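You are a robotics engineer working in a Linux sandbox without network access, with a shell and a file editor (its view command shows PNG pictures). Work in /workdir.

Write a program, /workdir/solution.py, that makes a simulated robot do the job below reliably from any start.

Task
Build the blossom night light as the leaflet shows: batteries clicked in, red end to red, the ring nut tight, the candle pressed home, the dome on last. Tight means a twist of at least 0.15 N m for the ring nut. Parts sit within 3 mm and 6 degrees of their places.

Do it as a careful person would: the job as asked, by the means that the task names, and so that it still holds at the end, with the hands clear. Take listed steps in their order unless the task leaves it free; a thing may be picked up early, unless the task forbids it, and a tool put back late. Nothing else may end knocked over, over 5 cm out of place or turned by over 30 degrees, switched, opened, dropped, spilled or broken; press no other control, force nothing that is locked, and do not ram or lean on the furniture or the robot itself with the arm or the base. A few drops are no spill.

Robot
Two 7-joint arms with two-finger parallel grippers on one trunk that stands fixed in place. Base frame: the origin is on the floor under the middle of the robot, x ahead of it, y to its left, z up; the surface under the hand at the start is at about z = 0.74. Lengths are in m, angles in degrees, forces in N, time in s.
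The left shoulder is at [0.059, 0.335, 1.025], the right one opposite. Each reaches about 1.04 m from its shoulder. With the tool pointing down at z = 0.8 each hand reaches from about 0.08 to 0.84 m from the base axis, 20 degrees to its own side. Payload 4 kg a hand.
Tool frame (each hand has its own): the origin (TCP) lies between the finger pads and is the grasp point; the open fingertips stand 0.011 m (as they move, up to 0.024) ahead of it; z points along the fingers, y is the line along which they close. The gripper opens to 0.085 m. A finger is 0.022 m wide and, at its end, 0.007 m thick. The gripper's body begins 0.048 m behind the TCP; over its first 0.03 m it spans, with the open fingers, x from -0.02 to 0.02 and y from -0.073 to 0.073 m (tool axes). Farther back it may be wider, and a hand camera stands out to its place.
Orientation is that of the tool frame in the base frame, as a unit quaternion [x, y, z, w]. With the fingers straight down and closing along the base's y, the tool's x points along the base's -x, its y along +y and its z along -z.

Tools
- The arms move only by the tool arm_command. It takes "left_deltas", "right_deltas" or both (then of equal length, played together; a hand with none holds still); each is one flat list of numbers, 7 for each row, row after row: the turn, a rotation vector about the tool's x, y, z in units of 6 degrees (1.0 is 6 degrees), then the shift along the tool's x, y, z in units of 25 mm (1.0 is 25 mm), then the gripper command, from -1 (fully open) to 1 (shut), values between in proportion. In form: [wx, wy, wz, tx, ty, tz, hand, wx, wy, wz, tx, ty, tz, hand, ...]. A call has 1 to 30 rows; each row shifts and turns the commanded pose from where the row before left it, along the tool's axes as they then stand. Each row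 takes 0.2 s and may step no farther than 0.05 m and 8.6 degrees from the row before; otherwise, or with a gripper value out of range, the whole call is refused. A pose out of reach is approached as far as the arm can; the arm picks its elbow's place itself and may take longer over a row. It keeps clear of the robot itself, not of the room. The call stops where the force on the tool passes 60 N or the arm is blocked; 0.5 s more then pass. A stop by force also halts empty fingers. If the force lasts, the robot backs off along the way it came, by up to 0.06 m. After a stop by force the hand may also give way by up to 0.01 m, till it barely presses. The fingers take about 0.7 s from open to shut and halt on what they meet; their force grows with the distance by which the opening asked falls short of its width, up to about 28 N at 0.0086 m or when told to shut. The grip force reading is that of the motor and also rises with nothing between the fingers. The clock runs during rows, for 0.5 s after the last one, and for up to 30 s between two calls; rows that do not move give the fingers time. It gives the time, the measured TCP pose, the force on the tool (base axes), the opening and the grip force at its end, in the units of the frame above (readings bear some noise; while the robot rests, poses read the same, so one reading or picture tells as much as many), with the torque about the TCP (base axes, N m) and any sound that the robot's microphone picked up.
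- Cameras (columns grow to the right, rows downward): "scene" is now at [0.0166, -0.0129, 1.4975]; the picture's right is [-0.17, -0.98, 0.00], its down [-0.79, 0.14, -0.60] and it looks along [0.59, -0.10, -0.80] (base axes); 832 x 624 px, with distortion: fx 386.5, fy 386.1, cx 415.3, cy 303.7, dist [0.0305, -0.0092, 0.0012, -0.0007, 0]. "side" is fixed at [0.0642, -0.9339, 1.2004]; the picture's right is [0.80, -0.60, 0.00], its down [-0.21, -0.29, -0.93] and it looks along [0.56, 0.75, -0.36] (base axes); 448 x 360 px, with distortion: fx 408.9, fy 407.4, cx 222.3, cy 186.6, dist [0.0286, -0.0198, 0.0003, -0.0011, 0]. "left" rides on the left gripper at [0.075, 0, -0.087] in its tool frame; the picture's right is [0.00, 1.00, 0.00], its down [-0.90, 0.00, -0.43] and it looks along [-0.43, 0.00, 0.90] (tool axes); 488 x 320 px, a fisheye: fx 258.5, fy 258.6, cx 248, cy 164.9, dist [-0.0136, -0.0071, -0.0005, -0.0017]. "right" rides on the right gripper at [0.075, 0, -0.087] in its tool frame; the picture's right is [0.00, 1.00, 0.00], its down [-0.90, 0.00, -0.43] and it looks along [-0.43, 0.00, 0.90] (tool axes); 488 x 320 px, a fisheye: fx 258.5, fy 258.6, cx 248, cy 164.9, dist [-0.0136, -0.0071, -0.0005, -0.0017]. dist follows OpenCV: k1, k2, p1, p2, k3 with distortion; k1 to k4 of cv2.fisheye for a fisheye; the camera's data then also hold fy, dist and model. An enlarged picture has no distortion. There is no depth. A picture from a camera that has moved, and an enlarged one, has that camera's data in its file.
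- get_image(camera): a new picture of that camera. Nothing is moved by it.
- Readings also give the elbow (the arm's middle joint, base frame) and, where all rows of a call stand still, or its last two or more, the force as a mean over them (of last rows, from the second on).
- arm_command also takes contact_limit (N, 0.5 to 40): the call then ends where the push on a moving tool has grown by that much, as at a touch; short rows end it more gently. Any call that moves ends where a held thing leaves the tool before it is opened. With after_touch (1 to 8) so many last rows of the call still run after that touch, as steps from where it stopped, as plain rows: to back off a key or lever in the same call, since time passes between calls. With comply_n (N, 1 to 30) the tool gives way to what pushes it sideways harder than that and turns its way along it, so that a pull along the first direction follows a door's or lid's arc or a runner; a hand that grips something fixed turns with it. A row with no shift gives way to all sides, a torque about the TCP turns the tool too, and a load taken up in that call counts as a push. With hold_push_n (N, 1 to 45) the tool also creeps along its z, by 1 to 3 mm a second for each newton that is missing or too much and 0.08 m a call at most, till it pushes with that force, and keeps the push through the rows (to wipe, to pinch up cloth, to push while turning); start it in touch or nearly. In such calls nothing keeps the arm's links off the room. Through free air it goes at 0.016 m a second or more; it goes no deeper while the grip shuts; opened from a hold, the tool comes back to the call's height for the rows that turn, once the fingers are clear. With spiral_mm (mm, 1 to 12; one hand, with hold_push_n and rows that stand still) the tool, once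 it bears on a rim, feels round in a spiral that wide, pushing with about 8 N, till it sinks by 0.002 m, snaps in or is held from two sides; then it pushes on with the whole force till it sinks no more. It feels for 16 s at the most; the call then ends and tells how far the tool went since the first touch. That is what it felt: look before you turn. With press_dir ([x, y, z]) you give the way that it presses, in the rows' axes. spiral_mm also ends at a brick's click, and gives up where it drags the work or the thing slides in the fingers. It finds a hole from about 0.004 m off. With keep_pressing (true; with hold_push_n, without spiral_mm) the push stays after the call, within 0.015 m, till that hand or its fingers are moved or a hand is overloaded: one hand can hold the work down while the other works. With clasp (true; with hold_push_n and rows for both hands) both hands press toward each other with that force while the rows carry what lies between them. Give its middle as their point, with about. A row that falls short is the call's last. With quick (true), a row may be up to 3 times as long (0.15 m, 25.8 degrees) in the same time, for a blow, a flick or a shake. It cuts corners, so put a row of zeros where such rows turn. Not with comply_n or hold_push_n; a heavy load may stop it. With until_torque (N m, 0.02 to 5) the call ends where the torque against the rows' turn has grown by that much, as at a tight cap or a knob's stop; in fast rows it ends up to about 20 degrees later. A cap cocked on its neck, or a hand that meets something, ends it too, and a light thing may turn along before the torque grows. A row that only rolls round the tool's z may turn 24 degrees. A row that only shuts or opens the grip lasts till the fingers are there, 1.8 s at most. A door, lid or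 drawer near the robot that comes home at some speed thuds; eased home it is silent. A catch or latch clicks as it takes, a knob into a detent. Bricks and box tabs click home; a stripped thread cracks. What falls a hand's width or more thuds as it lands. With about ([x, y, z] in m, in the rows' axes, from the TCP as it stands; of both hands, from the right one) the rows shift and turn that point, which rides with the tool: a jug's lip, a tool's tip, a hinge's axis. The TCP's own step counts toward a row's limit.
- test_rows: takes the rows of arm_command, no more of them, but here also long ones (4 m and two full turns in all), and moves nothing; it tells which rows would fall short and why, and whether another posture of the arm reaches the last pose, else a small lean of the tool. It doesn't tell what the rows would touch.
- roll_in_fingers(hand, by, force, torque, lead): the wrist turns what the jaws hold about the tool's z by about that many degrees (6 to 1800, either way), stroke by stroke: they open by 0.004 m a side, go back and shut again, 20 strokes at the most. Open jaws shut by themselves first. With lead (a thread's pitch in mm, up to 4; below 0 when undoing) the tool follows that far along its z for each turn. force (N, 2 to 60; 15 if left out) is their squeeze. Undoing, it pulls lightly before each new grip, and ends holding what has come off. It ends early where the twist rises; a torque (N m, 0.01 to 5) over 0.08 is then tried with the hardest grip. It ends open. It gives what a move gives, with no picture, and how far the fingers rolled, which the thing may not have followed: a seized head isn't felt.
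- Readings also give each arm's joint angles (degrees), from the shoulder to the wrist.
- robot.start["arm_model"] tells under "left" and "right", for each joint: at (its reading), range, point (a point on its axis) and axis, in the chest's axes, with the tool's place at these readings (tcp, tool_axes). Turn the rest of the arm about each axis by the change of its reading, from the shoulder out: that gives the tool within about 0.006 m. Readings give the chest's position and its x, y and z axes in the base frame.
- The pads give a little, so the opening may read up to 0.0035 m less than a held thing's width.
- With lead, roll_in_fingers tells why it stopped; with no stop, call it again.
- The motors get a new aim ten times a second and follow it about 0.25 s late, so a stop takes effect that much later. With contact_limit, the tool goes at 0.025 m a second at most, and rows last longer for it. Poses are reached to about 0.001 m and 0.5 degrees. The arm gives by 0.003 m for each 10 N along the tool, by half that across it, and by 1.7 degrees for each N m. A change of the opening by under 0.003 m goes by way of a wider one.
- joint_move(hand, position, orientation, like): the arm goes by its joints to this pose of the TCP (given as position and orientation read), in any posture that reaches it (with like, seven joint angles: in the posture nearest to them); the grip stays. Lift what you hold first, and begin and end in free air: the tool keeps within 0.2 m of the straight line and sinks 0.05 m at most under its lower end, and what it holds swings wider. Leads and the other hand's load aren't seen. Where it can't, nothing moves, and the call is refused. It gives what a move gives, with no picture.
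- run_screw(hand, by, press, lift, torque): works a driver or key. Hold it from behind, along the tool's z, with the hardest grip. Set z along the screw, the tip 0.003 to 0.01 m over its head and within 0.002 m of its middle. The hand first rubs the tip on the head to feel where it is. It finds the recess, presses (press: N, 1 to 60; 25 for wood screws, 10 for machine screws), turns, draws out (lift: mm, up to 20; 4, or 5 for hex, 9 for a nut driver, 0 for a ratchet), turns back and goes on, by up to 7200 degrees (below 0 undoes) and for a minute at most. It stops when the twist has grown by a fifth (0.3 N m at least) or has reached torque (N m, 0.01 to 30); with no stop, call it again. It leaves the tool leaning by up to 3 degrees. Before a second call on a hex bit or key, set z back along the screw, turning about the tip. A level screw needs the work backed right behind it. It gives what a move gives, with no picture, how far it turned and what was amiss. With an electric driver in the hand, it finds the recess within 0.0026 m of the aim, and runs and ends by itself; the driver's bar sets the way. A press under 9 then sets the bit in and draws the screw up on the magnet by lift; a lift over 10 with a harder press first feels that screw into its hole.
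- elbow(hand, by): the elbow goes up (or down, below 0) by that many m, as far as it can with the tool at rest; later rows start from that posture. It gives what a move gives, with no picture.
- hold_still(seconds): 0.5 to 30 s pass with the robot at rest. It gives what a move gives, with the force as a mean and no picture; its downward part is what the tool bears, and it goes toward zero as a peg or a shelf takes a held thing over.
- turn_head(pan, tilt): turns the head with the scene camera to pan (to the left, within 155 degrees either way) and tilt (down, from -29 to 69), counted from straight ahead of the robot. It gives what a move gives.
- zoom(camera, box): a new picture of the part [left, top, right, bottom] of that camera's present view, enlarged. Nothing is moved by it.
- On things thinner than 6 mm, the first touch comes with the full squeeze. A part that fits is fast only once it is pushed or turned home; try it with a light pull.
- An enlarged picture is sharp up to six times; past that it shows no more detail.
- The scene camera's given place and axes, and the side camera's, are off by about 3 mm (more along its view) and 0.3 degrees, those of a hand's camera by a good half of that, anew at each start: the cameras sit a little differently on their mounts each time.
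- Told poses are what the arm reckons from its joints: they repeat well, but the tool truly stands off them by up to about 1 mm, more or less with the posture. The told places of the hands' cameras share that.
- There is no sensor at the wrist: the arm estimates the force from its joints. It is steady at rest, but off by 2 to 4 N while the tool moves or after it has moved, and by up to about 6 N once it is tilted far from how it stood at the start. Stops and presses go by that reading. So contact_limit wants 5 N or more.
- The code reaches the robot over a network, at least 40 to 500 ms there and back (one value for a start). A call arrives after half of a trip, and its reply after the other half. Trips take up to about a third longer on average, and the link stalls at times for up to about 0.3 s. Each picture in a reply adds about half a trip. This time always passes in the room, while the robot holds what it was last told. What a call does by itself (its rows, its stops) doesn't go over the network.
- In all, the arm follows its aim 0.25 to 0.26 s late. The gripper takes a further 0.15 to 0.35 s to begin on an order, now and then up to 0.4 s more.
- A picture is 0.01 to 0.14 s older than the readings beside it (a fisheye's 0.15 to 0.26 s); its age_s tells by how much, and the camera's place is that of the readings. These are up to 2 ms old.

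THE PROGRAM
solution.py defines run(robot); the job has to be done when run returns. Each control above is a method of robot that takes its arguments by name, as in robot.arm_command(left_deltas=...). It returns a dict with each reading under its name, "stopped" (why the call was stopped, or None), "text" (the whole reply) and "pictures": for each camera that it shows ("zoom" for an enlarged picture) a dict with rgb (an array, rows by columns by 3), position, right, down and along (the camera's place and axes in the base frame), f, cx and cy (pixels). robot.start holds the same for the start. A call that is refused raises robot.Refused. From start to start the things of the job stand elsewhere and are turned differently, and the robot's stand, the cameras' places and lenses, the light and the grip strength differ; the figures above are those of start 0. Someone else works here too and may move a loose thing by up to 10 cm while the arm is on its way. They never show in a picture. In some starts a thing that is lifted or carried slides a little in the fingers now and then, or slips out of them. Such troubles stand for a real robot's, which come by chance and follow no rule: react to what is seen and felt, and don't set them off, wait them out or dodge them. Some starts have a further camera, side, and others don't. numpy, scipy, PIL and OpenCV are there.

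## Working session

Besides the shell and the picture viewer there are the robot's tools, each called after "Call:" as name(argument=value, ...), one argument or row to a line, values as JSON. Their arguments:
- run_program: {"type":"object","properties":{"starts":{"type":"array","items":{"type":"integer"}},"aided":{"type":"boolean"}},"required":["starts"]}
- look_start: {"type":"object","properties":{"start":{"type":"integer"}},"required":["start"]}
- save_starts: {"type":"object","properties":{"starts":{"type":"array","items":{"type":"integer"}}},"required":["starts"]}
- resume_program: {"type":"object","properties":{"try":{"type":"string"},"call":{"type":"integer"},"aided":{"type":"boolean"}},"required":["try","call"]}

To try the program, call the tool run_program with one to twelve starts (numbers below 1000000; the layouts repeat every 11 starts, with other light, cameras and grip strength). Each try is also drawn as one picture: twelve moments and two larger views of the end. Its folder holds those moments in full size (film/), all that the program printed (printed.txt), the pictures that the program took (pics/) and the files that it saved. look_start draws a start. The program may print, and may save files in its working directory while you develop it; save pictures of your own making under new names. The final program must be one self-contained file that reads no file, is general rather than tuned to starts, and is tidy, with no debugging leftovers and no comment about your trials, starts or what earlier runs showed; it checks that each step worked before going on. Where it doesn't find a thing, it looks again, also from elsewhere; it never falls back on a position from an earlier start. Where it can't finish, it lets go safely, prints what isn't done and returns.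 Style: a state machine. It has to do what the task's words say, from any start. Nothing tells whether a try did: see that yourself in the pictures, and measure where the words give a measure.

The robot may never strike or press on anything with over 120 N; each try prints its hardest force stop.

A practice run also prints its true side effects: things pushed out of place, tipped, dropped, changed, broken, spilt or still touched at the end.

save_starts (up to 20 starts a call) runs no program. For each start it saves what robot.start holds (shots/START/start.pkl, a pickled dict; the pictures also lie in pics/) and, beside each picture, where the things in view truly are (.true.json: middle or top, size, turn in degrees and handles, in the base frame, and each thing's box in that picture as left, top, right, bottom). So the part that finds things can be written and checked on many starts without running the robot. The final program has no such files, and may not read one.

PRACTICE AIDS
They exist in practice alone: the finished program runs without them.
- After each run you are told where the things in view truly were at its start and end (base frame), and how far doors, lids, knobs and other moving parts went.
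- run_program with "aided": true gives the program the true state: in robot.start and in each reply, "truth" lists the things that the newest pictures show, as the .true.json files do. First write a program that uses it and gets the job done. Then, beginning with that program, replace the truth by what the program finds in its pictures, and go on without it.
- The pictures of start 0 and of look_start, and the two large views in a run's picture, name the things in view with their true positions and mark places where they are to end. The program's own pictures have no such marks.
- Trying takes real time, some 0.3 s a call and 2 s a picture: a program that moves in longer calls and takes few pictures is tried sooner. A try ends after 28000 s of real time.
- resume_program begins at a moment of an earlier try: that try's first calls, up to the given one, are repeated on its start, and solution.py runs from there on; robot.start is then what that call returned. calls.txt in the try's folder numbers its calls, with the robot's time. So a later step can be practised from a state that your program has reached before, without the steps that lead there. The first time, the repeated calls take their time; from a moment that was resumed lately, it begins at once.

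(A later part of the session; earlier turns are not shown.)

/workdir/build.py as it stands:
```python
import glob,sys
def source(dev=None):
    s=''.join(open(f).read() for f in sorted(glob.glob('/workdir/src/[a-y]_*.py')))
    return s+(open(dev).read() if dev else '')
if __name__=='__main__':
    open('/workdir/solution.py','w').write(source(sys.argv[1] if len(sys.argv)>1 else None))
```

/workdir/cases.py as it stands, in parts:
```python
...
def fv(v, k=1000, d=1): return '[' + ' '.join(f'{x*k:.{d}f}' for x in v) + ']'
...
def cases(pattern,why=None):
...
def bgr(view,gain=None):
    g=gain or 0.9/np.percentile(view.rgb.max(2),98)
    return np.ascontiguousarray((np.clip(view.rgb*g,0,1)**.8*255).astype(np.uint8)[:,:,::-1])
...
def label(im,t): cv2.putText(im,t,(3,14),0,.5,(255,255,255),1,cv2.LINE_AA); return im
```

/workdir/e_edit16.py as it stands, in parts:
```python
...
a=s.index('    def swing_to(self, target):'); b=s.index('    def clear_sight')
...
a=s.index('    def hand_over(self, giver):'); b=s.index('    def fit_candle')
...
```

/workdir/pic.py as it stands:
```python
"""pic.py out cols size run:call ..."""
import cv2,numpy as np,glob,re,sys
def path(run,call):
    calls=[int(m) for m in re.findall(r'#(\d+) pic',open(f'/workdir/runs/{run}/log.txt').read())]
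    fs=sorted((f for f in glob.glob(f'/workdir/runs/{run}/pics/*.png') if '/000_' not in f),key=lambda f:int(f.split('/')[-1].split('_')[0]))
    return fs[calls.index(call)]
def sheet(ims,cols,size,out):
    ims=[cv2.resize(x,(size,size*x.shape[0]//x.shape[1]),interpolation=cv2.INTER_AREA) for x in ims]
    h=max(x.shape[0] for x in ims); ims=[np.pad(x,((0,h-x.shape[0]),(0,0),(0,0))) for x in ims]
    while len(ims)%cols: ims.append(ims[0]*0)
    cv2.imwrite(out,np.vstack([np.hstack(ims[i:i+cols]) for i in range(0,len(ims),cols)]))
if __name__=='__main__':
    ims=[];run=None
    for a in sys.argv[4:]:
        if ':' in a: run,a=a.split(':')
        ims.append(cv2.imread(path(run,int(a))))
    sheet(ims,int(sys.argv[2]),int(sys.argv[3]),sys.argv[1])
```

```bash
cd /workdir && python3 - <<'E'
from cases import *
cs=[c for c in cases('033_start27') if c.cam!='scene' and 'measure' in c.why][-4:]
sheet([label(bgr(c.view),c.tag) for c in cs],4,380,'v/a.png')
for c in cs[-2:]: print(c.call,[ (t['centre'],t['yaw'],t['tilt']) for t in c.truth if t['name']=='blossom pick'], [(k,fv(p[0]),fv(p[1][:,2],1,2)) for k,p in c.loose if k=='pink'], fv(c.lamp.p))
E
```

```text
614 [([0.583, -0.078, 0.791], 140.0, 70), ([0.783, 0.219, 0.766], 90.0, 0), ([0.547, 0.002, 0.751], 109.0, 70), ([0.639, 0.268, 0.751], 79.0, 70)] [('pink', '[524.7 -5.7 742.7]', '[0.89 0.31 0.34]'), ('pink', '[560.7 -80.2 782.7]', '[0.94 0.07 0.34]')] [585.6 -99.2 740.0]
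616 [([0.583, -0.078, 0.791], 140.0, 70), ([0.783, 0.219, 0.766], 90.0, 0), ([0.547, 0.002, 0.751], 109.0, 70), ([0.639, 0.268, 0.751], 79.0, 70)] [('pink', '[524.7 -5.7 742.7]', '[0.89 0.31 0.34]'), ('pink', '[560.7 -80.2 782.7]', '[0.94 0.07 0.34]')] [585.6 -99.2 740.0]
```

View /workdir/v/a.png

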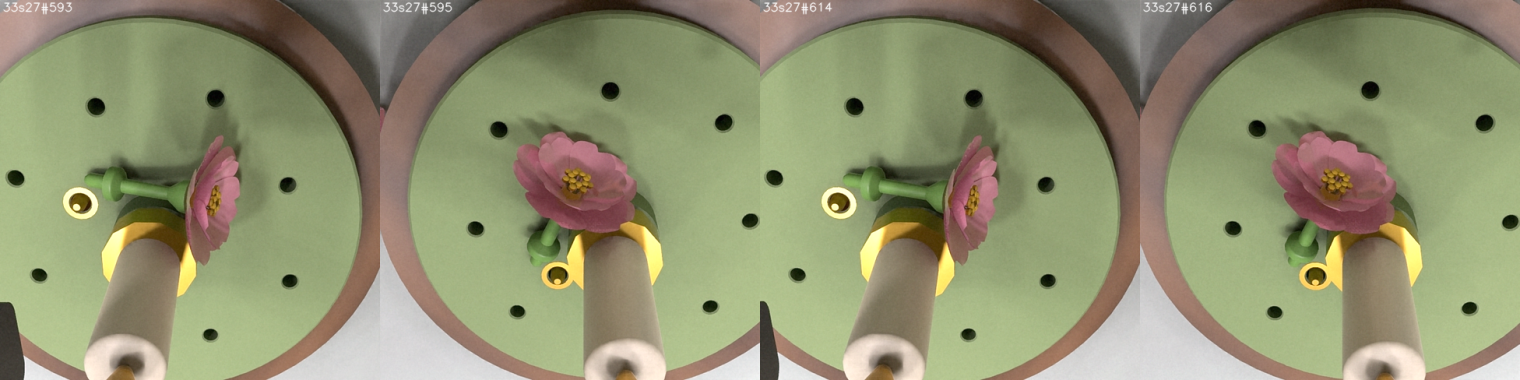

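```bash
cd /workdir && ls && diff -r src src_031 && echo same_src && cp solution.py /tmp/sol_before.py && python3 build.py && cmp solution.py /tmp/sol_before.py && echo same_build && wc -l solution.py && cat sh.py && ls tries 2>/dev/null | tail -30
```

```text
build.py
cases.pkl
cases.py
col.py
dev.py
e1.py
e2.py
e3.py
e4.py
e5.py
e6.py
e_edit1.py
e_edit10.py
e_edit11.py
e_edit12.py
e_edit13.py
e_edit14.py
e_edit15.py
e_edit16.py
e_edit17.py
e_edit2.py
e_edit3.py
e_edit4.py
e_edit5.py
e_edit6.py
e_edit7.py
e_edit8.py
e_edit9.py
inj.py
inj2.py
lay.py
lg.sh
lib.py
log.txt
mont.py
mos.py
nud.py
nuttest.py
ov.py
pic.py
pics
pl.sh
runs
set.py
sh.py
shots
solution.py
src
src_019
src_021
src_022
src_023
src_027
src_029
src_031
start0
sub.py
t1.py
t_b.py
t_bat.py
t_bat2.py
t_bat3.py
t_bat4.py
t_batt.py
t_can.py
t_can2.py
t_carry.py
t_col.py
t_deck.py
t_dome.py
t_dome2.py
t_dome3.py
t_drop.py
t_f56.py
t_fall.py
t_fin.py
t_held.py
t_hs.py
t_hs2.py
t_inh.py
t_j.py
t_j2.py
t_lamp.py
t_load.py
t_load2.py
t_m56.py
t_map.py
t_meas.py
t_non.py
t_nut.py
t_nz.py
t_op.py
t_p2.py
t_plan.py
t_post.py
t_push.py
t_rack.py
t_rim.py
t_shape.py
t_show.py
t_slip.py
t_sur.py
t_sur2.py
t_tight.py
t_x.py
v
same_src
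same_build
2467 solution.py
"""sh.py out cols size run idx-range… : sheet of the program's own zoom pictures (by order number of zooms, or file numbers with f prefix)"""
import sys,glob,cv2,numpy as np,os
out,cols,size,run=sys.argv[1],int(sys.argv[2]),int(sys.argv[3]),sys.argv[4]
d=glob.glob(f'runs/{run}*')[0]
calls=[l.split() for l in open(d+'/calls.txt')]
zc=[int(l[0]) for l in calls if l[-1]=='zoom']
files=sorted(glob.glob(d+'/pics/*_zoom.png'),key=lambda f:int(os.path.basename(f).split('_')[0]))
m=dict(zip(zc,files))
want=[]
for a in sys.argv[5:]:
    if '-' in a:
        lo,hi=map(int,a.split('-')); want+=[c for c in zc if lo<=c<=hi]
    else: want.append(int(a))
ims=[]
for c in want:
    im=cv2.imread(m[c]); s=size/max(im.shape[:2]); im=cv2.resize(im,None,fx=s,fy=s,interpolation=cv2.INTER_AREA)
    b=np.zeros((size,size,3),np.uint8); b[:im.shape[0],:im.shape[1]]=im
    cv2.putText(b,str(c),(3,14),0,.5,(0,255,255),1); ims.append(b)
while len(ims)%cols: ims.append(np.zeros((size,size,3),np.uint8))
cv2.imwrite(out,np.vstack([np.hstack(ims[i:i+cols]) for i in range(0,len(ims),cols)]))
```

```bash
cd /workdir && ls runs | tail -22 && ls runs/031_start110 && head -40 runs/031_start110/printed.txt && head -70 runs/031_start110/calls.txt | awk '{printf "%s | ", $0} END {print ""}'
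```

```text
030_start4
030_start7
030_start9
031_start103
031_start104
031_start105
031_start106
031_start107
031_start108
031_start109
031_start110
031_start111
031_start112
031_start113
033_start111
033_start22
033_start24
033_start25
033_start27
033_start28
033_start30
033_start32
calls.txt
film
film.png
pics
printed.txt
solution.py
The night light is built.
1 1.3 s turn_head | 2 1.3 s get_image | 3 7.0 s arm_command | 4 12.4 s arm_command | 5 12.5 s zoom | 6 12.6 s zoom | 7 12.7 s zoom | 8 12.8 s zoom | 9 12.9 s zoom | 10 13.0 s zoom | 11 23.0 s arm_command | 12 23.8 s arm_command | 13 23.9 s zoom | 14 26.3 s arm_command | 15 26.4 s zoom | 16 29.3 s arm_command | 17 29.4 s zoom | 18 34.9 s arm_command | 19 38.0 s arm_command | 20 38.0 s zoom | 21 40.6 s arm_command | 22 40.6 s zoom | 23 42.8 s arm_command | 24 42.9 s zoom | 25 47.4 s arm_command | 26 48.1 s arm_command | 27 48.2 s zoom | 28 48.3 s zoom | 29 48.4 s zoom | 30 48.5 s zoom | 31 48.6 s zoom | 32 48.7 s zoom | 33 59.6 s arm_command | 34 59.6 s zoom | 35 62.4 s arm_command | 36 62.4 s zoom | 37 64.5 s arm_command | 38 66.5 s arm_command | 39 67.6 s arm_command | 40 67.7 s zoom | 41 69.4 s arm_command | 42 73.0 s arm_command | 43 73.1 s zoom | 44 73.4 s zoom | 45 75.8 s arm_command | 46 77.8 s arm_command | 47 78.9 s arm_command | 48 80.7 s arm_command | 49 80.8 s zoom | 50 87.4 s arm_command | 51 88.9 s arm_command | 52 93.9 s arm_command | 53 93.9 s zoom | 54 95.9 s arm_command | 55 95.9 s zoom | 56 97.6 s arm_command | 57 99.6 s arm_command | 58 100.9 s arm_command | 59 101.0 s zoom | 60 102.6 s arm_command | 61 107.0 s arm_command | 62 107.0 s zoom | 63 107.3 s zoom | 64 109.7 s arm_command | 65 111.8 s arm_command | 66 113.1 s arm_command | 67 114.9 s arm_command | 68 114.9 s zoom | 69 117.3 s arm_command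 | 70 117.4 s zoom | 
```

```bash
cd /workdir; wc -l src/*
```

```text
   115 src/a_geom.py
    90 src/b_shapes.py
   246 src/c_vision.py
   326 src/d_find.py
   124 src/e_room.py
   333 src/f_robot.py
   217 src/g_plan.py
   346 src/h_bench.py
   670 src/i_job.py
  2467 total
```

```bash
cd /workdir && python3 sh.py v/a.png 4 380 031_start110 43-70 && python3 sh.py v/b.png 4 380 031_start112 40-72
```

```text
(no output)
```

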